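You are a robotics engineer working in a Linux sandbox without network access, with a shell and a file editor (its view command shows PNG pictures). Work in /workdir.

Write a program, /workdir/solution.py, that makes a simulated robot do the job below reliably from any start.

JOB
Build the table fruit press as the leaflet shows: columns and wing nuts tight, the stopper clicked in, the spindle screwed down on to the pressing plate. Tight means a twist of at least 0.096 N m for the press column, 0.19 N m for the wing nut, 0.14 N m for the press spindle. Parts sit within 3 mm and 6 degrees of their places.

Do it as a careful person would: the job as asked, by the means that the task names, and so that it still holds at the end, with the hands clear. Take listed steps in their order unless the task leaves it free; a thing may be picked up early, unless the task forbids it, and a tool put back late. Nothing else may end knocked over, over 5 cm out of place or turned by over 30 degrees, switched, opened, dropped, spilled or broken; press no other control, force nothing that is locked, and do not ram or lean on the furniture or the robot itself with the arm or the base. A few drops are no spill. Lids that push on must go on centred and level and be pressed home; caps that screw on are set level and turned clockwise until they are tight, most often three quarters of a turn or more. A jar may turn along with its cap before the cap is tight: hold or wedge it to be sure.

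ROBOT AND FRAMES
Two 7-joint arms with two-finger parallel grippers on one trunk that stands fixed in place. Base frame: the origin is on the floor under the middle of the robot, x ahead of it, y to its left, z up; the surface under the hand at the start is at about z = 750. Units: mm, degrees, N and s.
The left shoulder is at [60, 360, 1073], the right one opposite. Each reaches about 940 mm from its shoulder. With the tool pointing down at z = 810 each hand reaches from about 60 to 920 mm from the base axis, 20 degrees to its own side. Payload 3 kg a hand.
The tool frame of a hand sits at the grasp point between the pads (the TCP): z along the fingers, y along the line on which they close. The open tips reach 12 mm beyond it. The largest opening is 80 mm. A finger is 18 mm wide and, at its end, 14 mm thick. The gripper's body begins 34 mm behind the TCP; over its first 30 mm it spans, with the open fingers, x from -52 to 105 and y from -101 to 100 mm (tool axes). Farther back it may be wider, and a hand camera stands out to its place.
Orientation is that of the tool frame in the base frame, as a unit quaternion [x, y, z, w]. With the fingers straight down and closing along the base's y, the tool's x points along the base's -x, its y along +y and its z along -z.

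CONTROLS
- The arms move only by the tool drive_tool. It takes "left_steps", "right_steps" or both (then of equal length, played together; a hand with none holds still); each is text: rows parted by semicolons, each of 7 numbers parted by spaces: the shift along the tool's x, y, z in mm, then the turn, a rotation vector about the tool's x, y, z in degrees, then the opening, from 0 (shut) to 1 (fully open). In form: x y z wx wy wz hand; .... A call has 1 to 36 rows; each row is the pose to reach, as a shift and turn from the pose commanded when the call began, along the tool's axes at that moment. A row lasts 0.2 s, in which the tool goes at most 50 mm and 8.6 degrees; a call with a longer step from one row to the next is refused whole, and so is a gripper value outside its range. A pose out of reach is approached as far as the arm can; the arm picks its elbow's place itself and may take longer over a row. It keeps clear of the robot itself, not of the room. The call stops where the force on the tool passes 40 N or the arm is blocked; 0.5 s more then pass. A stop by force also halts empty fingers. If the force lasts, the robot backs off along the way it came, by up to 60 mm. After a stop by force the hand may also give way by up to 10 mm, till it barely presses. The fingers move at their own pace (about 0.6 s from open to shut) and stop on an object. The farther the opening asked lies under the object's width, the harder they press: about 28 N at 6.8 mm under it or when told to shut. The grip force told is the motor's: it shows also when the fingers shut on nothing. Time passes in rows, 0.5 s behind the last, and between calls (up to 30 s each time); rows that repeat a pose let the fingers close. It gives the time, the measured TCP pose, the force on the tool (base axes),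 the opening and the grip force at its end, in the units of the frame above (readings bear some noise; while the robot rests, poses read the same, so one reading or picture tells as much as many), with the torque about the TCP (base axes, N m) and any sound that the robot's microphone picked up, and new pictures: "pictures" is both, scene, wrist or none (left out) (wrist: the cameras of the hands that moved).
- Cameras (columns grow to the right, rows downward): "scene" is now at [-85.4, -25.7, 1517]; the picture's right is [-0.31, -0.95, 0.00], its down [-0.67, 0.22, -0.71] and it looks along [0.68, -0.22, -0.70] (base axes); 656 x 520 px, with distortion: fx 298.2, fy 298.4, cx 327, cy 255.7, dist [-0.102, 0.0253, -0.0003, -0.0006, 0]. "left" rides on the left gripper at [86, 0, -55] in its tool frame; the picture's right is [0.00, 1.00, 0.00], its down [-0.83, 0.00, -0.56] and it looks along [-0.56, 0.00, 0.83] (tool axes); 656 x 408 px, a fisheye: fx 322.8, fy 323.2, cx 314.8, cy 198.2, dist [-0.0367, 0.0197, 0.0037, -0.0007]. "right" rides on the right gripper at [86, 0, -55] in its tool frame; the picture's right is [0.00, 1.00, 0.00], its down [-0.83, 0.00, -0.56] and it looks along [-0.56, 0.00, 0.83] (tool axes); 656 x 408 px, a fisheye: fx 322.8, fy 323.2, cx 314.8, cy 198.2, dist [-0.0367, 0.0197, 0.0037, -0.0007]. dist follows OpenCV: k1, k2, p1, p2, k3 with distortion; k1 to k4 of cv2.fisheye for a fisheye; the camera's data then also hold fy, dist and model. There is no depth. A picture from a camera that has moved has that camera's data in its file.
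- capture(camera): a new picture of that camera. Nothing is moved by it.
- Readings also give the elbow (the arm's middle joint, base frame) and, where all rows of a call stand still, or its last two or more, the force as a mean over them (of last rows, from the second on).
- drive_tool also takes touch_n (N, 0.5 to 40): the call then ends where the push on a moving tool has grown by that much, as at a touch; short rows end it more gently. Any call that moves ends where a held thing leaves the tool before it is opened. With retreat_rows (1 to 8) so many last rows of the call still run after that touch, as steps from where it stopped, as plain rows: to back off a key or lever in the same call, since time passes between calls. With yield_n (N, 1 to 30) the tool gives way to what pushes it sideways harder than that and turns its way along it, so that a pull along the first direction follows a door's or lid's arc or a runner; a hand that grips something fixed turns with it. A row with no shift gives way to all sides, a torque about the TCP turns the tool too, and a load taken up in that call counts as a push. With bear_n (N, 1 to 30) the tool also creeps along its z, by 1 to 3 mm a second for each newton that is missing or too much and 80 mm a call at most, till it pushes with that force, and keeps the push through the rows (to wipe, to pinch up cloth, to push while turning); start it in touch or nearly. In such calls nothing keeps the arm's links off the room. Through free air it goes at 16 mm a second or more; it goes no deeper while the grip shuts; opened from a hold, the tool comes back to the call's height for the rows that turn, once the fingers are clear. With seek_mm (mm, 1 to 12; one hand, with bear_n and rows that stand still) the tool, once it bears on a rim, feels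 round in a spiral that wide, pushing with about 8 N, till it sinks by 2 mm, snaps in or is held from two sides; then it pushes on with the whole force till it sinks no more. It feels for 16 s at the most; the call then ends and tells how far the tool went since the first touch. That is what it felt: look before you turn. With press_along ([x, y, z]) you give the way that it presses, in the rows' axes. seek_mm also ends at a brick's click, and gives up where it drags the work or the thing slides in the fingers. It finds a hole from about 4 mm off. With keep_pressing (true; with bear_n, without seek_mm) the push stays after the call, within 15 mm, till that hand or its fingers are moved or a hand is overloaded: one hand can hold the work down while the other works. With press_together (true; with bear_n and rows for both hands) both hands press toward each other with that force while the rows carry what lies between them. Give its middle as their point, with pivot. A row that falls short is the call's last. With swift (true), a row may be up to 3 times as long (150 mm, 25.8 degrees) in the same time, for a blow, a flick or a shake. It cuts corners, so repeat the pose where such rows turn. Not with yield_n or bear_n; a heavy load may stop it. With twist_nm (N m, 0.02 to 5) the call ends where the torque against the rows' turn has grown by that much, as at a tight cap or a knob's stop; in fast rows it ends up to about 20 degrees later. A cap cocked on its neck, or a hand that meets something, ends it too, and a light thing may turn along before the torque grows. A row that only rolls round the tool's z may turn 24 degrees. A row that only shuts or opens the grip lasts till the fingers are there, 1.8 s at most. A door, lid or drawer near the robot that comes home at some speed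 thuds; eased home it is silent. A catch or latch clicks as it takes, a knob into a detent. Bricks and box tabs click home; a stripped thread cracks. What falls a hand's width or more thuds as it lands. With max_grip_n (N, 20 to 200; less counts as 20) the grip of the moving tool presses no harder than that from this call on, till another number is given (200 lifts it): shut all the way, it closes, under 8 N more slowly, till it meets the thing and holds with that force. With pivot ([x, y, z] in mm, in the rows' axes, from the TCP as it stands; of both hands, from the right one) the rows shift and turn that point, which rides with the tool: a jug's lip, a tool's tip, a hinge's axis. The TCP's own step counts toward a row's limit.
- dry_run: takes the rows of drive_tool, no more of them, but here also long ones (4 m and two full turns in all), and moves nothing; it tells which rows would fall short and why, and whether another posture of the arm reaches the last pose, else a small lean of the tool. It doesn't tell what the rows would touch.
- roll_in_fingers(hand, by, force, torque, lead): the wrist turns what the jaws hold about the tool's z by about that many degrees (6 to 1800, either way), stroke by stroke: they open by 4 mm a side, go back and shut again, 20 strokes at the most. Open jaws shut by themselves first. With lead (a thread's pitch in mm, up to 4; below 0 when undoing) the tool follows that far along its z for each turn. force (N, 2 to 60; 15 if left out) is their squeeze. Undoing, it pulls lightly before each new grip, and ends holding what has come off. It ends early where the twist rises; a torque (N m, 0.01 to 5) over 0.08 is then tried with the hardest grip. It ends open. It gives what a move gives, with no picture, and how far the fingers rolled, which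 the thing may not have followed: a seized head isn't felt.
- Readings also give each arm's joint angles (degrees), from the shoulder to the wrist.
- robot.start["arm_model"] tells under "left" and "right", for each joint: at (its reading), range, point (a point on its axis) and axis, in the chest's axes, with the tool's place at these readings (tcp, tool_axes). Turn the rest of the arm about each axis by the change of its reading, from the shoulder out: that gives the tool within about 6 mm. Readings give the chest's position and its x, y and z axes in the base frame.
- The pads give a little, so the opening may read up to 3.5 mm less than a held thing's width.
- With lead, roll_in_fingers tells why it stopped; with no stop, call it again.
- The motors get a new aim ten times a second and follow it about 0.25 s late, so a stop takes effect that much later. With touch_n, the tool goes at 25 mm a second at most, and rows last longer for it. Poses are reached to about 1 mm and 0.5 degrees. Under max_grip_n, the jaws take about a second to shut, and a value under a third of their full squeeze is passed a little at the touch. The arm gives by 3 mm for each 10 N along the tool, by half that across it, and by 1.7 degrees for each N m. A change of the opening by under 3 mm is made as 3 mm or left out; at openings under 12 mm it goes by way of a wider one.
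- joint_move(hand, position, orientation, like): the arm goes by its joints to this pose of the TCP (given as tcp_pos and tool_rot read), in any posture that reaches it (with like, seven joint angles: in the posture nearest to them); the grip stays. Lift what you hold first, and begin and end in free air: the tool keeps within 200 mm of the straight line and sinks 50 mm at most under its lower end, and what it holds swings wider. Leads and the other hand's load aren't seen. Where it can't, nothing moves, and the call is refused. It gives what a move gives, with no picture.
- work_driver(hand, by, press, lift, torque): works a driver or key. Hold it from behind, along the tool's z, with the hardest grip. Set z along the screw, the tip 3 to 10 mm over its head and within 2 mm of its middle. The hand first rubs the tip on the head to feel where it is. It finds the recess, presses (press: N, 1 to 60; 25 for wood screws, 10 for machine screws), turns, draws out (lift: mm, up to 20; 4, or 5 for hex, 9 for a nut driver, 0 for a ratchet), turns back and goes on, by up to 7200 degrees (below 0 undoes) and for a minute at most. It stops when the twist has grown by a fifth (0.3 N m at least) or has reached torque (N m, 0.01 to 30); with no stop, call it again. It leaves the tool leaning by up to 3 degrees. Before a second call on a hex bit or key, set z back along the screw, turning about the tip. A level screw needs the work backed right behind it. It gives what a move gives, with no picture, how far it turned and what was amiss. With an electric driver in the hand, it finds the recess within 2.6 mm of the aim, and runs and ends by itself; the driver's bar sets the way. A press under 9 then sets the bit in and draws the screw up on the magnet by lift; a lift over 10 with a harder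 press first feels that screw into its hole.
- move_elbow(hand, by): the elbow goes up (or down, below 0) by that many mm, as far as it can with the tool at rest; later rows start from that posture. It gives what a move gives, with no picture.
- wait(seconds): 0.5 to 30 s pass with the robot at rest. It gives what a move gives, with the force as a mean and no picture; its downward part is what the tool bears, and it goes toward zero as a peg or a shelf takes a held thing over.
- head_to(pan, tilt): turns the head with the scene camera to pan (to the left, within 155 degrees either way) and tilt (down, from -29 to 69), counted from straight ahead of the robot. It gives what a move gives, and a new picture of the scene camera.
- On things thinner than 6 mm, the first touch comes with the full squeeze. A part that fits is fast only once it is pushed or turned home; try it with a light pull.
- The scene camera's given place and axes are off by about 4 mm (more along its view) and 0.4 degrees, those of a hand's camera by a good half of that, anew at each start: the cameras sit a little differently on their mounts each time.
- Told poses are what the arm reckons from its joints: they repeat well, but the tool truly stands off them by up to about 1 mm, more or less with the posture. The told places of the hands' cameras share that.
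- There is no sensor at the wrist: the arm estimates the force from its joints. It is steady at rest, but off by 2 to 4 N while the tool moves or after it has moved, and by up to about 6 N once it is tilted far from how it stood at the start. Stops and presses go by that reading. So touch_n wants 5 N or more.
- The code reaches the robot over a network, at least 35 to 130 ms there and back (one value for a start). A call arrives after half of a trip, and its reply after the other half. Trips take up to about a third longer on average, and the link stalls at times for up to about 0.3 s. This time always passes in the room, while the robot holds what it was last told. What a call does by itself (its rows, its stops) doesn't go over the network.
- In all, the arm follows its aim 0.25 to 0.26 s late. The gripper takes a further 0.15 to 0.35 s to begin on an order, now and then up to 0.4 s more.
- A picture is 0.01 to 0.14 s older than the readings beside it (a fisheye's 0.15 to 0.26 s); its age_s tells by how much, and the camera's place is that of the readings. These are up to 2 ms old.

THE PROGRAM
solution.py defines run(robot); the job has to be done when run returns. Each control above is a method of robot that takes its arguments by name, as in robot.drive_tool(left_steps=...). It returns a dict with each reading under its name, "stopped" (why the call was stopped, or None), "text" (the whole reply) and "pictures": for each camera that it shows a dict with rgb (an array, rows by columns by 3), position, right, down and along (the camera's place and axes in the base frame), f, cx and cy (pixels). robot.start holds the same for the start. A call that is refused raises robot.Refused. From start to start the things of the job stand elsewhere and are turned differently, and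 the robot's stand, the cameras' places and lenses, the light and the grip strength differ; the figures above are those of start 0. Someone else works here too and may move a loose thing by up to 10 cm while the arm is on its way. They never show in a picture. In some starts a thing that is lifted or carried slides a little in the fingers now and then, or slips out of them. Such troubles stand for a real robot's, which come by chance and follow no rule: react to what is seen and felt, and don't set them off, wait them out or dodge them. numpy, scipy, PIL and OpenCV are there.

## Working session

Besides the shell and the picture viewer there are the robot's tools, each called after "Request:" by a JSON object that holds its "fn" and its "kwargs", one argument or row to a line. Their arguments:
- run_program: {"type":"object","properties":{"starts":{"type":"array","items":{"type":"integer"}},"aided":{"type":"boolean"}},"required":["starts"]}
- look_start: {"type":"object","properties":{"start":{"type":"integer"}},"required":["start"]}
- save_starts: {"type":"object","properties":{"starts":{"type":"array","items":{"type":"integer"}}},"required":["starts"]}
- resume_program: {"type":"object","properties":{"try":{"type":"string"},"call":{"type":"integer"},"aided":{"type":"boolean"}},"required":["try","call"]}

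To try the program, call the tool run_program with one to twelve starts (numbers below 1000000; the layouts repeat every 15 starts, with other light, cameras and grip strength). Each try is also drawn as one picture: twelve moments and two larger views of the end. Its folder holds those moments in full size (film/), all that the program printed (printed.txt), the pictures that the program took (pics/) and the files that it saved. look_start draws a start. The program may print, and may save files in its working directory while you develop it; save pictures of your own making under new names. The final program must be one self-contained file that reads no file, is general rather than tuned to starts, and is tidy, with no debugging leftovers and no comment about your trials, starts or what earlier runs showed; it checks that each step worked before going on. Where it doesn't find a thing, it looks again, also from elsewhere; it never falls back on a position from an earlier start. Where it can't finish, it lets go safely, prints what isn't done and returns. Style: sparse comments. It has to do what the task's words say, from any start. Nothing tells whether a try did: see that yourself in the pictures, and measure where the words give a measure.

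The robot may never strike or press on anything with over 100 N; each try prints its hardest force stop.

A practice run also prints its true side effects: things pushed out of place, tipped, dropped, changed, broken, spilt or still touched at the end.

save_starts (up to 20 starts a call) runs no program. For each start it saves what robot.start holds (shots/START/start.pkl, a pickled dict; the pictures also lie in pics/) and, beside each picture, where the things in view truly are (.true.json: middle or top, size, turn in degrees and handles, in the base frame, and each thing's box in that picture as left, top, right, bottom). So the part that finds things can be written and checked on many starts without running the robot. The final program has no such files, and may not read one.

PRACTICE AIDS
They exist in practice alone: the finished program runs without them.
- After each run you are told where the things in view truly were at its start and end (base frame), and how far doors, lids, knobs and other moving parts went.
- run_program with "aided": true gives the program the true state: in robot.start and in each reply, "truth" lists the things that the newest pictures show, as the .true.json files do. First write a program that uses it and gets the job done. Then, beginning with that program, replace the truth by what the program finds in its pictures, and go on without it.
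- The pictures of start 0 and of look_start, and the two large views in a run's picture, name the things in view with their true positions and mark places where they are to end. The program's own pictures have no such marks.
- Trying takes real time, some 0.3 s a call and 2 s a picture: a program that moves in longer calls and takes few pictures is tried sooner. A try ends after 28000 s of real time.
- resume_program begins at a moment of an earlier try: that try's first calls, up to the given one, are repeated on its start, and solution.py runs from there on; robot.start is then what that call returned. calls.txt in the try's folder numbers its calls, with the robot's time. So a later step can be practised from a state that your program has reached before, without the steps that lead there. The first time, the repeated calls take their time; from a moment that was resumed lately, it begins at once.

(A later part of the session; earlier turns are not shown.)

```bash
cd /workdir; sed -n 330,640p src/50_job.py
```

```text
            rim = max(rim, left)
            height = 2.5 + (max(left, goal.depth) if kind.shape is STOPPER else left)
        return False

    def put(self, arm, goal):
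        cloud = carry(goal.host.pose @ goal.local, arm.load.shape.points)
        low = goal.depth + 10
        high = max(low, Relief(self.things()).rise(cloud, 9) + 10)
        self.travel(arm, self.above(arm, goal, high), 0, [self.above(arm, goal, 0)])
        for price in (0.09, 0.04, 0.02):
            for _ in range(3):
                change = self.see_load(arm, goal, price)
                if change < 2.5 and self.left_to_go(arm, goal) < low + 15:
                    break
                if change > 2.5:
                    arm.move(self.above(arm, goal, max(low, self.left_to_go(arm, goal))), rest=2)
                else:
                    arm.move(self.above(arm, goal, self.left_to_go(arm, goal)))
                    if not arm.move(self.above(arm, goal, low), rest=2):
                        raise Trouble('it caught on the way down')
            if self.enter(arm, goal):
                return
            arm.shift(max(4, low - self.left_to_go(arm, goal)) * Z, rest=2)
        raise Trouble('it does not go in')

    def let_go(self, arm, goal=None):
        part = arm.load
        part.pose = goal.host.pose @ goal.local if goal and goal.depth else arm.pose @ arm.hold
        part.in_stand = bool(goal and goal.depth and goal.host is self.board)
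        arm.load = None
        arm.fingers(arm.grasp.opening)
        self.back_off(arm)

    @staticmethod
    def back_off(arm):
        arm.move(arm.in_reach(arm.aim @ BACK), rest=2)

    def transfer(self, part, leg):
        arm, goal = leg.arm, leg.goal
        self.pick(part, leg)
        part.hints.append(goal.host.pose @ goal.local)
        self.put(arm, goal)
        part.hints = []
        if goal.host is self.base:
            part.seat = goal
            if part.kind.thread:
                return self.screw(arm, part)
        self.let_go(arm, goal)

    # Fastening

    def screw(self, arm, part, turned=0):
        """Turns a part that sits on its thread, stroke by stroke, till it is tight.

        The wrist reads twists roughly, so what they exceed a loose part's by is summed up as `proof`.
        """
        thread, seat = part.kind.thread, self.base.pose @ part.seat.local
        grip = seat[:3, 3] + (part.kind.grips[0].point[2] + 3.3) * Z
        arm.load, part.pose = None, arm.pose @ arm.hold
        if tilt(arm.aim @ frame(rot=DOWN)) > 1.5 or norm((arm.pose[:3, 3] - grip)[:2]) > 1.5:
            arm.fingers(thread.opening)
            arm.move(upright(grip - thread.sunk(turned) * Z, arm.split(arm.aim)[6]))
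        for _ in range(45):
            before = arm.posture(arm.aim)[2]
            room = before + thread.stroke / 2
            if room < 25:
                self.wind_back(arm, part, grip - thread.sunk(turned) * Z)
                continue
            late = part.proof > 0 or turned + room > thread.degrees - 330
            angle = 10 if part.proof and not part.kind.rounded else room - 7 * late
            twists = self.stroke(arm, thread, angle, thread.sunk(turned + angle) - thread.sunk(turned), late)
            turned += before - arm.posture(arm.aim)[2]
            missed = arm.gap < part.kind.grips[0].width - 3
            arm.fingers(thread.opening)
            part.pose = frame(seat[:3, 3] - thread.sunk(turned) * Z, turn(Z, bearing((arm.pose @ arm.hold)[:3, 0])))
            if twists and not missed:
                twist = np.mean([thread.limit if twist is None else twist - arm.twist for twist in twists])
                part.proof = max(0, part.proof + twist - thread.loose)
            part.fast = part.proof > 0.2
            if part.fast or missed or turned > thread.degrees + 1100:
                break
        self.back_off(arm)
        if not part.fast:
            raise Trouble('it does not get tight')

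    @staticmethod
    def stroke(arm, thread, angle, sink, late):
        """Grips and turns. Late in the thread, or after a stop, a slow bit follows.

        Gives the twists read then, with None for a stop at the limit.
        """
        poses = [arm.aim] * (3 if arm.opening else 0) + arm.rolled(arm.aim, angle, sink, 15 if late else 23.5)
        free = arm.drive(poses, [0] * len(poses), 8, swift=True, twist_nm=thread.limit)
        if not free and not any(word in arm.stopped for word in ('torque', 'twist')):
            raise Trouble('the hand was stopped while it turned')
        if free and not late:
            return []
        twists = [None] if not free else [arm.twist] if angle > 40 else []
        arm.drive(arm.rolled(arm.aim, 7, 0, 2.5), [0] * 3, 8, twist_nm=0.8)
        return twists + [arm.twist]

    @staticmethod
    def wind_back(arm, part, grip):
        thread = part.kind.thread
        if not arm.opening:
            arm.fingers(thread.opening)
        back = thread.stroke / 2 - arm.posture(arm.aim)[2] if part.kind.rounded else thread.stroke
        poses = arm.rolled(arm.aim, -back, 0, 23.5)
        end = upright(grip, arm.split(poses[-1])[6])
        poses = [moved(pose, thread.lift * Z) for pose in [arm.aim] * 2 + poses + [end]] if thread.lift else poses[:-1]
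        if not arm.drive(poses + [end], [thread.opening] * (len(poses) + 1), 8, swift=True):
            raise Trouble('the hand was stopped while it went back')

    def reach_for(self, part, at, yaws, opening):
        """Brings the best placed hand down to a point on a part that is in its seat."""
        relief = Relief(self.things(part))
        tools = np.array([upright(at, yaw) for yaw in yaws])
        checks = [(tips(opening), 2, 1, np.inf), (BODY, 9, 5, np.inf)]
        costs = np.array([charge(strain(arm, tools, relief, 35), tools, relief, checks)
                          + abs(arm.posture(tools)[2] - arm.posture(arm.aim)[2]) / 400
                          + norm(arm.pose[:3, 3] - at) / 300 for arm in self.arms])
        if not np.isfinite(costs.min()):
            raise Trouble('no hand gets at it')
        side, yaw = np.unravel_index(costs.argmin(), costs.shape)
        arm, tool = self.arms[side], tools[yaw]
        self.travel(arm, tool @ frame(-22 * Z), opening)
        return arm, tool

    def screw_on(self, part):
        """Takes up a part again that is on its thread but not yet tight."""
        seat = self.base.pose @ part.seat.local
        at = np.r_[seat[:2, 3], part.pose[2, 3] + part.kind.grips[0].point[2] + 3.3]
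        yaws = bearing(part.pose[:3, 0]) + np.arange(0, 360, 15 if part.kind.rounded else 180)
        arm, tool = self.reach_for(part, at, yaws, part.kind.thread.opening)
        if arm.feel((tool - arm.pose)[:3, 3], 7):
            raise Trouble('the fingers met something')
        arm.hold = inverse(arm.pose) @ part.pose
        self.screw(arm, part, part.kind.thread.degrees * np.clip((seat - part.pose)[2, 3] / part.kind.thread.travel, 0, 1))

    def click_in(self, part):
        """Presses on the stopper with the shut fingers, harder and harder, till it clicks."""
        top = carry(self.base.pose @ part.seat.local, 38.4 * Z)
        arm, tool = self.reach_for(part, top + 12 * Z, range(0, 360, 15), 0)
        arm.feel((tool - arm.pose)[:3, 3] - 6 * Z, 7)
        for newtons in (14, 22, 30):
            if not arm.clicked:
                arm.bear(newtons)
        if not arm.clicked:
            arm.shift(-6 * Z, step=1)
        arm.aim = arm.pose
        self.back_off(arm)
        arm.fingers(60)
        part.proof += 1
        part.fast = arm.clicked or part.proof > 2
        if not part.fast:
            part.seat = None
            raise Trouble('no click was heard')

    # Seeing it through

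    def advance(self, part):
        """Does the next thing that a part needs."""
        if not part.seat and not part.in_stand:
            self.find(part)
        if not part.seat:
            for arm in self.arms:
                arm.clicked = False
            leg = self.plan(part)
            self.transfer(part, leg) if leg else self.clear_round(part)
        while part.seat and not part.done:
            part.fast |= part.shape is STOPPER and any(arm.clicked for arm in self.arms)
            ready = part.fast or not (part.kind.thread or part.shape is STOPPER)
            if self.confirm(part, ready):
                part.done = ready
                if not ready:
                    self.screw_on(part) if part.kind.thread else self.click_in(part)
                continue
            part.fast, part.proof = False, 0
            if not self.sits(part, part.seat, False) or not part.kind.thread:
                part.seat = None
            raise Trouble('it does not sit right')

    def confirm(self, part, home):
        """Whether a part sits in its seat, as seen from where the hand is or, in doubt, from two more sides."""
        arm = min(self.arms, key=lambda one: norm(one.pose[:3, 3] - part.middle))
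        views, pose = [arm.view()], part.pose
        if self.inspect(part, views) and self.sits(part, part.seat, home):
            return True
        part.pose = pose
        views += self.look(part.middle, 2, 170, earlier=views)
        return self.inspect(part, views) and self.sits(part, part.seat, home)

    def clear_round(self, part):
        """Moves away a loose part that keeps the hands from this one."""
        loose = [other for other in self.parts if other is not part and other.pose is not None and not other.seat]
        for other in sorted(loose, key=lambda one: norm(one.middle - part.middle) - one.shape.radius)[:4]:
            rest = self.things(part, other)
            if route(self.arms, part, self.base, self.board, rest, rest):
                return self.set_aside(other, avoid=[(part.middle, 115)])
        raise Trouble('no hand gets at it')

    def set_aside(self, part, **options):
        if not part.in_stand:
            self.find(part)
        leg = self.plan(part, direct=False, **options)
        if not leg:
            raise Trouble('the %s can not be moved' % part.kind.name)
        self.transfer(part, leg)

    def make_room(self):
        """Lays parts down elsewhere that no hand would get at once the press has grown."""
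        built = []
        for part in self.parts:
            if part.pose is not None and part.shape not in (COLUMN, SLAT):
                later = self.fixed + built + [one for one in self.parts[len(built) + 1:] if one.pose is not None]
                for _ in range(3):
                    leg = route(self.arms, part, self.base, self.board, later, later)
                    if not built or leg and leg.cost < 25:
                        break
                    self.attempt(self.set_aside, part, later=later)
                    if part.pose is None:
                        break
            seats = places(part.kind, self.base, part.kind.seats, built)
            built.append(Thing(part.shape, self.base.pose @ seats[0].local))

    def attempt(self, step, part, **options):
        """Tries a step; after trouble the hands are left empty and clear."""
        try:
            step(part, **options)
        except Exception as trouble:
            print('%s: %s' % (part.kind.name, trouble))
            part.in_stand = False
            for arm in self.arms:
                self.free_hand(arm)

    def free_hand(self, arm):
        for put_away in (self.lay_down, self.lay_down, self.lower_here):
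            part = arm.load
            try:
                if part:
                    arm.check_load()
                    put_away(arm)
            except Dropped:
                part.last_seen, arm.load = carry(arm.pose @ arm.hold, part.shape.middle), None
                part.last_seen[2] = min(part.last_seen[2], Relief(self.things()).height(part.last_seen, 5) + 15)
            except Exception as trouble:
                print('%s, while laying it down: %s' % (part.kind.name, trouble))
        if arm.pose[2, 3] < 1050:
            arm.aim = arm.pose
            arm.fingers(min(80, arm.gap + 14) if arm.opening == 0 else arm.opening)
            self.back_off(arm)

    def lower_here(self, arm):
        arm.aim = arm.pose
        arm.feel(-max(1, 3 - Relief(self.fixed).rise(carry(arm.pose @ arm.hold, arm.load.shape.points))) * Z)
        self.let_go(arm)

    def lay_down(self, arm):
        """Puts what a hand holds where it can be taken up again."""
        kind, things = arm.load.kind, self.things()
        relief, down = Relief(things), downward(arm.load.hints[0])
        goals = stands(kind, self.board, things)
        for rest, _ in kind.rests:
            rest = nearest_rest(kind, rest, down)
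            goals += [goal._replace(cost=goal.cost + 3) for goal in spots(kind, rest, self.board, relief, arm.pose[:3, 3])]
        poses = np.array([goal.host.pose @ goal.local for goal in goals])
        costs = prices(arm, [arm.grasp], poses, True, relief, 30)[0] + [goal.cost for goal in goals]
        if not np.isfinite(costs.min()):
            raise Trouble('there is no room for it')
        goal = goals[costs.argmin()]
        self.put(arm, goal)
        self.let_go(arm, goal)

    def mount(self, parts):
        """Mounts the parts of one kind; one that gives trouble waits till the others are in."""
        while not all(part.done for part in parts):
            part = min((part for part in parts if not part.done), key=lambda one: one.tries // 3)
            if part.tries == 12 or max(arm.time for arm in self.arms) > PATIENCE:
                raise Trouble('the %s could not be mounted' % part.kind.name)
            part.tries += 1
            self.attempt(self.advance, part)

    def review(self):
        """A last look at the whole press. The hoop hides and holds the slats."""
        views = self.look(carry(self.base.pose, 110 * Z), 4, 230)
        for part in self.parts:
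            if part.shape is not SLAT and self.inspect(part, views):
                part.done = self.sits(part, part.seat, False)


def run(robot):
    job = Job(robot)
    try:
        job.take_stock()
        job.make_room()
        for name in KINDS:
            job.mount(job.of_kind(name))
        job.review()
    except Exception as trouble:
        print('Stopped:', trouble)
    for arm in job.arms:
        try:
            job.park(arm)
        except (Trouble, robot.Refused) as trouble:
            print('Not parked:', trouble)
    undone = [part.kind.name for part in job.parts if not part.done] if job.parts else list(KINDS)
    print('Not done: ' + ', '.join(undone) if undone else 'The press is built.')
```

```bash
cd /workdir; cat src/20_shapes.py; cat dev/wrap.py; cat dev/ev.py; cat dev/lg.sh; cat build.sh mk.sh
```

```text
# ---------------------------------------------------------------- shapes

def placed(edges, pose):
    vectors = (edges[:, 3:12].reshape(-1, 3) @ pose[:3, :3].T).reshape(-1, 9)
    return np.c_[carry(pose, edges[:, :3]), vectors, edges[:, 12:]]


def prism(outline, low, high, pose=np.eye(4), smooth=False, hollow=False, seen=True, hard=True):
    """A convex solid: its face planes and points along its edges.

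    An edge point is a row of place, direction, two face normals, sharpness and length.
    """
    ring = np.c_[np.array(outline, float), np.zeros(len(outline))]
    sides = np.roll(ring, -1, 0) - ring
    normals = np.cross(sides, Z) / norm(sides, axis=1)[:, None]
    facing = -normals if hollow else normals
    spacing = 3 if seen else 8
    rows = []

    def edge(start, way, one, two, sharp, bulge=False):
        count = max(1, round(norm(way) / spacing))
        for k in range(count):
            point, along = start + way * (k + 0.5) / count, way / norm(way)
            if bulge:
                point[:2] *= norm(start[:2]) / norm(point[:2])
                along = np.cross(Z, point) / norm(point[:2])
            rows.append([*point, *along, *one, *two, sharp, norm(way) / count])

    for k, corner in enumerate(ring):
        edge(corner + low * Z, sides[k], facing[k], -Z, True, smooth)
        edge(corner + high * Z, sides[k], facing[k], Z, True, smooth)
        if not hollow:
            edge(corner + low * Z, (high - low) * Z, facing[k - 1], facing[k], not smooth)
    planes = np.r_[np.c_[normals, -(normals * ring).sum(1)], [[0, 0, -1, low], [0, 0, 1, -high]]]
    planes = planes[np.arange(18) % len(planes)] @ inverse(pose)
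    return dict(edges=placed(np.array(rows), pose), planes=planes, seen=seen, hard=hard and not hollow)


def block(x0, x1, y0, y1, z0, z1, pose=np.eye(4), **how):
    return prism([(x0, y0), (x1, y0), (x1, y1), (x0, y1)], z0, z1, pose, **how)


def rod(radius, low, high, x=0, y=0, rot=np.eye(3), z=0, **how):
    outline = [radius * heading(a)[:2] for a in np.arange(16) * 22.5]
    return prism(outline, low, high, frame((x, y, z), rot), smooth=True, **how)


def tube(inner, outer, low, high):
    """A ring: round edges for the eye, straight pieces for what it hides and blocks."""
    a, b = heading(-15)[:2], heading(15)[:2]
    corner = min(1.04 * inner, outer - 1.5)
    pieces = [prism([corner * a, outer * a, outer * b, corner * b], low, high, frame(rot=turn(Z, 30 * k)), seen=False)
              for k in range(12)]
    return [rod(outer, low, high, hard=False), rod(inner, low, high, hollow=True), *pieces]


def lathe(*profile):
    """The outline, for the eye alone, of a smooth body with these radii at these heights."""
    points = np.array([(radius, 0, z) for radius, z in profile], float)
    ways = np.diff(points, axis=0)
    normals, lengths = unit(np.cross(Y, ways)), norm(ways, axis=1)
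    rows = [[*point, *Y, *one, *two, 0, 0.39 * point[0]] for point, one, two in zip(points[1:], normals, normals[1:])]
    for point, way, normal, length, count in zip(points, ways, normals, lengths, np.ceil(lengths / 3)):
        rows += [[*(point + way * share), *unit(way), *turn(Z, -11.25) @ normal, *turn(Z, 11.25) @ normal, 0, length / count]
                 for share in (np.arange(count) + 0.5) / count]
    edges = [placed(np.array(rows), frame(rot=turn(Z, 22.5 * k))) for k in range(16)]
    return dict(edges=np.concatenate(edges), seen=True, hard=False)


class Shape:
    def __init__(self, *solids):
        hard = [solid for solid in solids if solid['hard']]
        self.edges = np.concatenate([solid['edges'] for solid in solids if solid['seen']] or [np.zeros((0, 14))])
        self.planes = np.array([solid['planes'] for solid in hard])
        self.pieces = [solid['edges'][:, :3] for solid in hard]
        self.points = np.concatenate(self.pieces)
        self.middle = (self.points.min(0) + self.points.max(0)) / 2
        self.radius = norm(self.points - self.middle, axis=1).max()


class Thing:
    def __init__(self, shape, pose):
        self.shape = shape
        self.pose = self.first_pose = pose

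    @property
    def middle(self):
        return carry(self.pose, self.shape.middle)


# Sizes are those of the kit. Parts have their origin at the foot, with z up as they are mounted.
SIDEWAYS = turn(X, 90)
POCKETS = [frame(50 * heading(36 * k), turn(Z, 36 * k)) for k in range(10)]
SLOTS = [frame((x, 188 + 46 * k, 4)) for k in range(5) for x in (-78, -22)]
WING = [(7, 1.5), (19.4, 13), (18.7, 20.4), (12, 20.2), (7, 9)]

BASE = Shape(
    *tube(82, 85, 18, 40), *tube(42, 59.6, 24, 40), rod(82, 18, 24, seen=False),
    *[block(-4.6, 4.6, -11.6, 11.6, 24, 40, pocket, hollow=True) for pocket in POCKETS],
    *[block(-69.7, 69.7, y - 13.5, y + 13.5, 0, 17.6) for y in (-105, 105)],
    *[block(-15.4, 15.4, y - 18.5, y + 18.5, 17.6, 35.4) for y in (-102.6, 102.6)],
    *[rod(3.8, 35.4, 49.5, 0, y) for y in (-105, 105)],
    rod(10, 23, 24.5, -71), rod(5.3, 24, 24.5, -71, hollow=True))
BOARD = Shape(
    block(-140, 190, -410, 410, -12, 0),
    block(-102, -78, -202, -178, 0, 12.3), rod(5, 0, 12.3, -90, -190, hollow=True),
    block(-33.3, 3.3, -323.3, -286.7, 0, 26), rod(6.2, 0, 26, -15, -305, hollow=True),
    *[rod(3.5, 0, 8, x, y) for x, y in ((-90, -270), (-90, -340), (-15, -190), (50, -190))],
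    *[block(135, 165, y - 5, y + 5, 0, 10) for y in (-50, 50)],
    *[block(x - 6, x + 6, y - 14.7, y + 14.7, 0, 8.7) for x in (-77, 77) for y in (-105, 105)],
    *[block(-49.5, 49.5, y - 6, y + 6, 0, 8.7) for y in (-127, 127)],
    block(-89.6, -10.4, 170, 390, 0, 17.5),
    *[block(-4.8, 4.8, -12, 12, 0, 13.5, slot, hollow=True) for slot in SLOTS])
LABEL = Shape(block(-133, -111, -55, 55, 0, 0.3))
TABLE = Shape(block(0, 825, -618, 618, -5, 0))
LEAFLET = Shape(block(0, 4, -210, 210, 3, 301, frame(rot=turn(Y, 29))))

STOPPER = Shape(rod(4.7, 0, 7), rod(7.7, 7, 25), rod(9, 25, 37), rod(7.6, 38.3, 38.4))
COLUMN = Shape(rod(8, 0, 97), rod(4, 97, 127))
SLAT = Shape(block(-4.3, 4.3, -11.5, 11.5, 0, 84.5))
HOOP = Shape(rod(58.2, 0, 18.8, hard=False), rod(46.4, 16, 18.8, hollow=True), *tube(46.4, 60, 0, 18.8)[2:],
             block(58.2, 77, -6.6, 6.6, 0, 19), block(-77, -58.2, -6.6, 6.6, 0, 19))
PLATE = Shape(rod(40.5, 0, 12), rod(14, 12, 98.5))
BAR = Shape(block(-15, 15, -120, 120, 0, 18), rod(13, 18, 22), rod(6.5, 0, 22, hollow=True),
            *[rod(4.5, 0, 18, 0, y, hollow=True) for y in (-105, 105)])
NUT = Shape(rod(8.3, 0, 10.1), rod(4, 0, 10.1, hollow=True),
            *[prism(WING, -1.75, 1.75, frame(rot=turn(Z, a) @ SIDEWAYS)) for a in (0, 180)])
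SPINDLE = Shape(lathe((0, -1), (2, -0.6), (3.7, 0.6), (4.6, 2.4), (4.85, 4), (4.85, 62.6)), rod(2.5, -1, 2, seen=False),
                rod(5.2, 2, 62.6, seen=False), rod(9.8, 62.6, 79), rod(4.85, -41.5, 41.5, rot=turn(Y, 90), z=71.7))

FINGER = Shape(block(-9, 9, 0, 14, -7, 12, seen=False),
               prism([(0, -7), (14, -7), (26, -25), (26, -34), (8, -34)][::-1], -10, 10,
                     frame(rot=np.array([Y, Z, X]).T), seen=False))
PAD = Shape(block(-8.7, 8.7, 0, 9.3, -6.3, 8.8), block(8.6, 8.7, 9.3, 14.2, -6, 9))
PAD.edges = PAD.edges[(PAD.edges[:, 1] > 2) & ((PAD.edges[:, 1] < 9) | (PAD.edges[:, 0] > 8.65) & (PAD.edges[:, 5] > 0.9))]
PALM = Shape(block(-22, 22, -102, 102, -100, -33, seen=False), block(-54, -22, -20, 20, -86, -43, seen=False))
CAMERA = Shape(block(70, 110, -17, 17, -84, -45, seen=False), block(22, 70, -15, 15, -100, -72, seen=False))
LENS = frame((86, 0, -55), np.array([[0, -0.8265, -0.563], [1, 0, 0], [0, -0.563, 0.8265]]))


def fingers(gap):
    return [frame(gap / 2 * y, np.array([X, y, Z])) for y in (Y, -Y)]


# ======================= development wrapper (not part of the final program)
import sys as _sys, resource as _rs, pickle as _pk, time as _tm, traceback as _tb
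np.set_printoptions(suppress=True, precision=1, linewidth=200)
_LOG = open('log.txt', 'w', buffering=1); _EV = []; _S = dict(n=0, t=0, t0=_tm.time(), truth=None)
_NAMES = {id(v): k for k, v in list(globals().items()) if isinstance(v, Shape)}
def log(*a): _LOG.write('%4d %6.1f ' % (_S['n'], _S['t']) + ' '.join(str(x) for x in a) + '\n')
_print = print
def print(*a):
    log('PRINT', *a); _print(int(_S['t']), *a); e = _sys.exc_info()[1]
    if e and not isinstance(e, (Trouble, _Cap)): log(_tb.format_exc())
class _Cap(BaseException): pass
class _Proxy:
    def __init__(s, r): s.r, s.start, s.Refused = r, r.start, r.Refused
    def __getattr__(s, name):
        def call(**kw):
            if _S['t'] > CAP: raise _Cap()
            who = [f.name for f in _tb.extract_stack()[:-1] if f.name not in ('drive', 'move', 'shift', 'w', '<module>')][-2:]
            try: r = getattr(s.r, name)(**kw)
            except s.Refused as e: _S['n'] += 1; log('  REFUSED', name, who, e, str(kw)[:600]); raise
            _S['n'] += 1; _S['t'] = r.get('time', _S['t'])
            side = 'left' if 'left_steps' in kw or 'left' in (kw.get('hand'), kw.get('camera')) else 'right'
            if name == 'capture': _S['truth'] = r.get('truth'); log('  .capture', side)
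            elif name == 'dry_run': log('  .dry', side, r['text'][:230])
            else:
                q = frame(r[side + '_tcp_pos'], Rotation.from_quat(r[side + '_tool_rot']).as_matrix()); a = _S['job'].arms[side == 'left']
                sp = a.split(q); rows = kw.get(side + '_steps', '').count(';') + 1
                log('  .%s %s/%s n%d' % (side[0], *who, rows), sp[:3], 'L%.0f Y%.0f' % (norm(sp[3:6]), sp[6]), 'g%.1f' % r[side + '_finger_gap'], 'F', np.array(r[side + '_ft_force']).round(), 'T%.2f' % r[side + '_ft_torque'][2],
                    'q', [int(x) for x in r[side + '_joint angles']], (r['stopped'] or '')[:110], r.get('heard') or '', r.get('fingers rolled') or '')
                more = [l for l in r['text'].split('\n') if not l.startswith(('time', 'left', 'right', 'chest', 'head', 'stopped', 'heard', 'stops so far'))]
                if more and not r['stopped']: log('  TEXT', ' / '.join(more)[:200])
            return r
        return call
def _pp(p): return 'None' if p is None else '%s t%.1f y%.0f' % (p[:3, 3], tilt(p), bearing(p[:3, 0]))
def _true(shape, pose):
    nm = _NAMES[id(shape)].lower(); c = carry(pose, shape.middle)
    ts = [t for t in _S['truth'] or [] if nm in t['name'] and norm(t['centre'] - c) < 150]
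    if not ts: return ''
    t = min(ts, key=lambda t: norm(t['centre'] - c)); return '| est-true %s tilt %s' % (c - t['centre'], t['tilt'])
def _ev(tag, shape, views, things, p0, p1, score):
    _EV.append(dict(tag=tag, n=_S['n'], shape=_NAMES[id(shape)], views=[(getattr(v, 'n', 0), getattr(v, 'side', 'scene'), v.pose, v.gap) for v in views],
                    things=[(_NAMES[id(t.shape)], t.pose) for t in things], p0=p0, p1=p1, score=score))
    log('EV%d' % (len(_EV) - 1), tag, _NAMES[id(shape)], '%.2f' % score, _pp(p1), '' if p0 is None or p1 is None else 'd%s r%s' % ((p1 - p0)[:3, 3], rotvec(p1[:3, :3] @ p0[:3, :3].T)), '' if p1 is None else _true(shape, p1))
def _caller(): return [f.name for f in _tb.extract_stack() if f.name != 'w'][-2]
_view, _slid, _locate, _fit, _agree, _still, _insp = Arm.view, slid, locate, fit, agreement, View.still_shows, Job.inspect
def w(s): v = _view(s); v.n, v.side = _S['n'], s.side; return v
Arm.view = w
def w(shape, pose, pads, view, price): r = _slid(shape, pose, pads, view, price); _ev('see_load', shape, [view], [], pose, r, price); return r
slid = w
def w(s, t, o): r = _still(s, t, o); log('still', r); return r
View.still_shows = w
def w(s, part, views):
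    p0 = part.pose; _S['ag'] = []; r = _insp(s, part, views); _ev('inspect', part.shape, views, s.things(part), p0, part.pose, max(_S['ag'], default=0)); return r
Job.inspect = w
def w(kind, views, things, *a): r = _locate(kind, views, things, *a); _ev(_caller(), kind.shape, views, things, None, r[1], r[0]); return r
locate = w
def w(shape, pose, views, things, *a, **k):
    r = _fit(shape, pose, views, things, *a, **k); c = _caller()
    if c not in ('inspect', 'settle', '<listcomp>'): _ev('fit:' + c, shape, views, things, pose, r, 0)
    return r
fit = w
def w(*a):
    r = _agree(*a); c = _caller()
    if c == 'measure_base': log('agreement %.2f' % r)
    _S.setdefault('ag', []).append(r)
    return r
agreement = w
def _trace(name):
    f = getattr(Job, name)
    def w(s, *a, **k):
        log('>', name, *[x.kind.name for x in (a[0][:1] if name == 'mount' else a) if isinstance(x, Part)]); r = f(s, *a, **k)
        if name == 'plan' and r:
            a, b = [r.arm.split(p @ r.grasp.pose) for p in (r.source, r.goal.host.pose @ r.goal.local)]
            log('LEG %s c%.1f %s %s L%.0f Y%.0f -> %s%s L%.0f Y%.0f grip%s w%.1f short%s' % (r.arm.side, r.cost, 'R' if r.grasp.rough else '', a[:3], norm(a[3:6]), a[6], 'seat' if r.goal.host is s.base else 'stand' if r.goal.depth else 'spot', b[:3], norm(b[3:6]), b[6], r.grasp.pose[:3, 3], r.grasp.width, r.grasp.short))
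        if name in ('enter', 'confirm'): log('<', name, r, '' if name != 'enter' else 'left %.1f' % s.left_to_go(*a))
        if name == 'take_stock': log('lens', [(x.lens[:3, 3], rotvec(x.lens[:3, :3])) for x in s.arms])
        if name in ('advance', 'take_stock'): _pk.dump(_EV, open('events.pkl', 'wb')); log('real', int(_tm.time() - _S['t0']), 'cpu', int(_tm.process_time()), 'MB', _rs.getrusage(0).ru_maxrss // 1024)
        return r
    setattr(Job, name, w)
for _n in 'take_stock make_room mount advance find plan pick put enter confirm screw screw_on click_in clear_round set_aside lay_down review'.split(): _trace(_n)
_init = Job.__init__
def w(s, r): _S['job'] = s; _init(s, r)
Job.__init__ = w
def stage(job, part):
    ready = []
    def step(part):
        if not part.in_stand: job.find(part)
        leg = job.plan(part)
        if not leg or leg.goal.host is job.base: ready.append(1)
        else: job.transfer(part, leg)
    for _ in range(6):
        if not ready: job.attempt(step, part)
_run = run
def run(robot):
    try: (script or _run)(_Proxy(robot))
    except _Cap: print('time cap')
    except Exception: log(_tb.format_exc()); print(_tb.format_exc()[-500:])
    _pk.dump(_EV, open('events.pkl', 'wb'))
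CAP, script = 1700, None
"""python3 dev/ev.py RUN EV[:r] ...  -> /tmp/ev.png ; red = start pose, cyan = result"""
import sys,pickle,re,os
sys.path.insert(0,'/workdir/dev')
from dl import *
def folder(r): return glob.glob('/workdir/runs/%s'%r)[0]
def pics(r):
    d=folder(r); caps=[int(l.split()[0]) for l in open(d+'/log.txt') if ' .capture ' in l or ' head_to' in l]
    fs=sorted(f for f in glob.glob(d+'/pics/*.png') if not os.path.basename(f).startswith('000_'))
    fs.sort(key=lambda f:int(os.path.basename(f).split('_')[0]))
    return dict(zip(caps,fs))
def events(r): return pickle.load(open(folder(r)+'/events.pkl','rb'))
def unpack(r,k):
    e=events(r)[k]; P=pics(r); views=[]
    for n,side,pose,gap in e['views']:
        if side=='scene': continue
        v=View(camlib.load(P[n]),np.eye(4),gap); v.pose=pose; v.n=n; views.append(v)
    return e,getattr(sol,e['shape']),views,[Thing(getattr(sol,s),p) for s,p in e['things']]
def tile(v,shape,poses,things,at,r,size=330):
    rp=r*323/norm(at-v.eye); s=size/2/rp; o=v.project(np.array(at,float))-rp
    im=cv2.warpAffine(np.float32(v.rgb),np.float32([[s,0,-o[0]*s],[0,s,-o[1]*s]]),(size,size),flags=cv2.INTER_CUBIC)
    im=np.ascontiguousarray((255*np.clip(im/255,0,1)**.8).astype(np.uint8))
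    for pose,col in poses:
        if pose is None: continue
        b=v.blockers(things,carry(pose,shape.middle),shape.radius)
        Pp,T,L=v.outline(shape,pose,b)
        for p,q in zip(v.project(Pp-T*.4),v.project(Pp+T*.4)):
            cv2.line(im,tuple(((p-o)*s*16).astype(int)),tuple(((q-o)*s*16).astype(int)),col,1,cv2.LINE_AA,4)
    return im
def save(ims,cols=4,f='/tmp/ev.png'):
    h=max(i.shape[0] for i in ims); w=max(i.shape[1] for i in ims); rows=-(-len(ims)//cols); out=np.zeros((rows*h,min(cols,len(ims))*w,3),np.uint8)
    for k,i in enumerate(ims): out[k//cols*h:k//cols*h+i.shape[0],k%cols*w:k%cols*w+i.shape[1]]=i
    cv2.imwrite(f,out[...,::-1])
if __name__=='__main__':
    ims=[]; run=None
    for a in sys.argv[1:]:
        if '_' in a: run=a; continue
        k,*r=a.split(':'); e,shape,views,things=unpack(run,int(k)); p=e['p1'] if e['p1'] is not None else e['p0']
        at=carry(p,shape.middle)
        for v in sorted([v for v in views if v.inside(v.project(at))],key=lambda v:norm(v.eye-at))[:int(r[1]) if len(r)>1 else 3]:
            im=tile(v,shape,[(e['p0'],(255,0,0)),(e['p1'],(0,255,255))],things,at,float(r[0]) if r and r[0] else shape.radius*1.3+14)
            cv2.putText(im,'%s EV%s n%d %.2f'%(run[-7:],k,v.n,e['score']),(3,14),0,.45,(0,255,0),1); ims.append(im)
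    save(ims)
#!/bin/sh
# lg.sh RUN from to  (call numbers)
awk -v a=${2:-0} -v b=${3:-99999} '$1>=a && $1<=b' runs/$1/log.txt | grep -v "\.capture\|every row is in reach\|stops so far" | sed 's/stopped in row \([0-9]*\) ([a-z]* hand): the /STOP\1 /; s/force on the tool changed by as much as was asked.*/touch/; s/torque grew by the amount asked.*/twist/; s/  */ /g; s/\[ /[/g; s/\. / /g; s/\.\]/]/g; s/-0 /0 /g' | cut -c1-${W:-170}
#!/bin/sh
cd /workdir; cat src/[0-9]*.py > dev/sol.py
#!/bin/sh
# usage: mk.sh [script]  -> solution.py with the dev wrapper
cd /workdir; sh build.sh; cat dev/sol.py dev/wrap.py dev/lay.py $1 > solution.py; python3 -c "import solution"; rm -f log.txt
```

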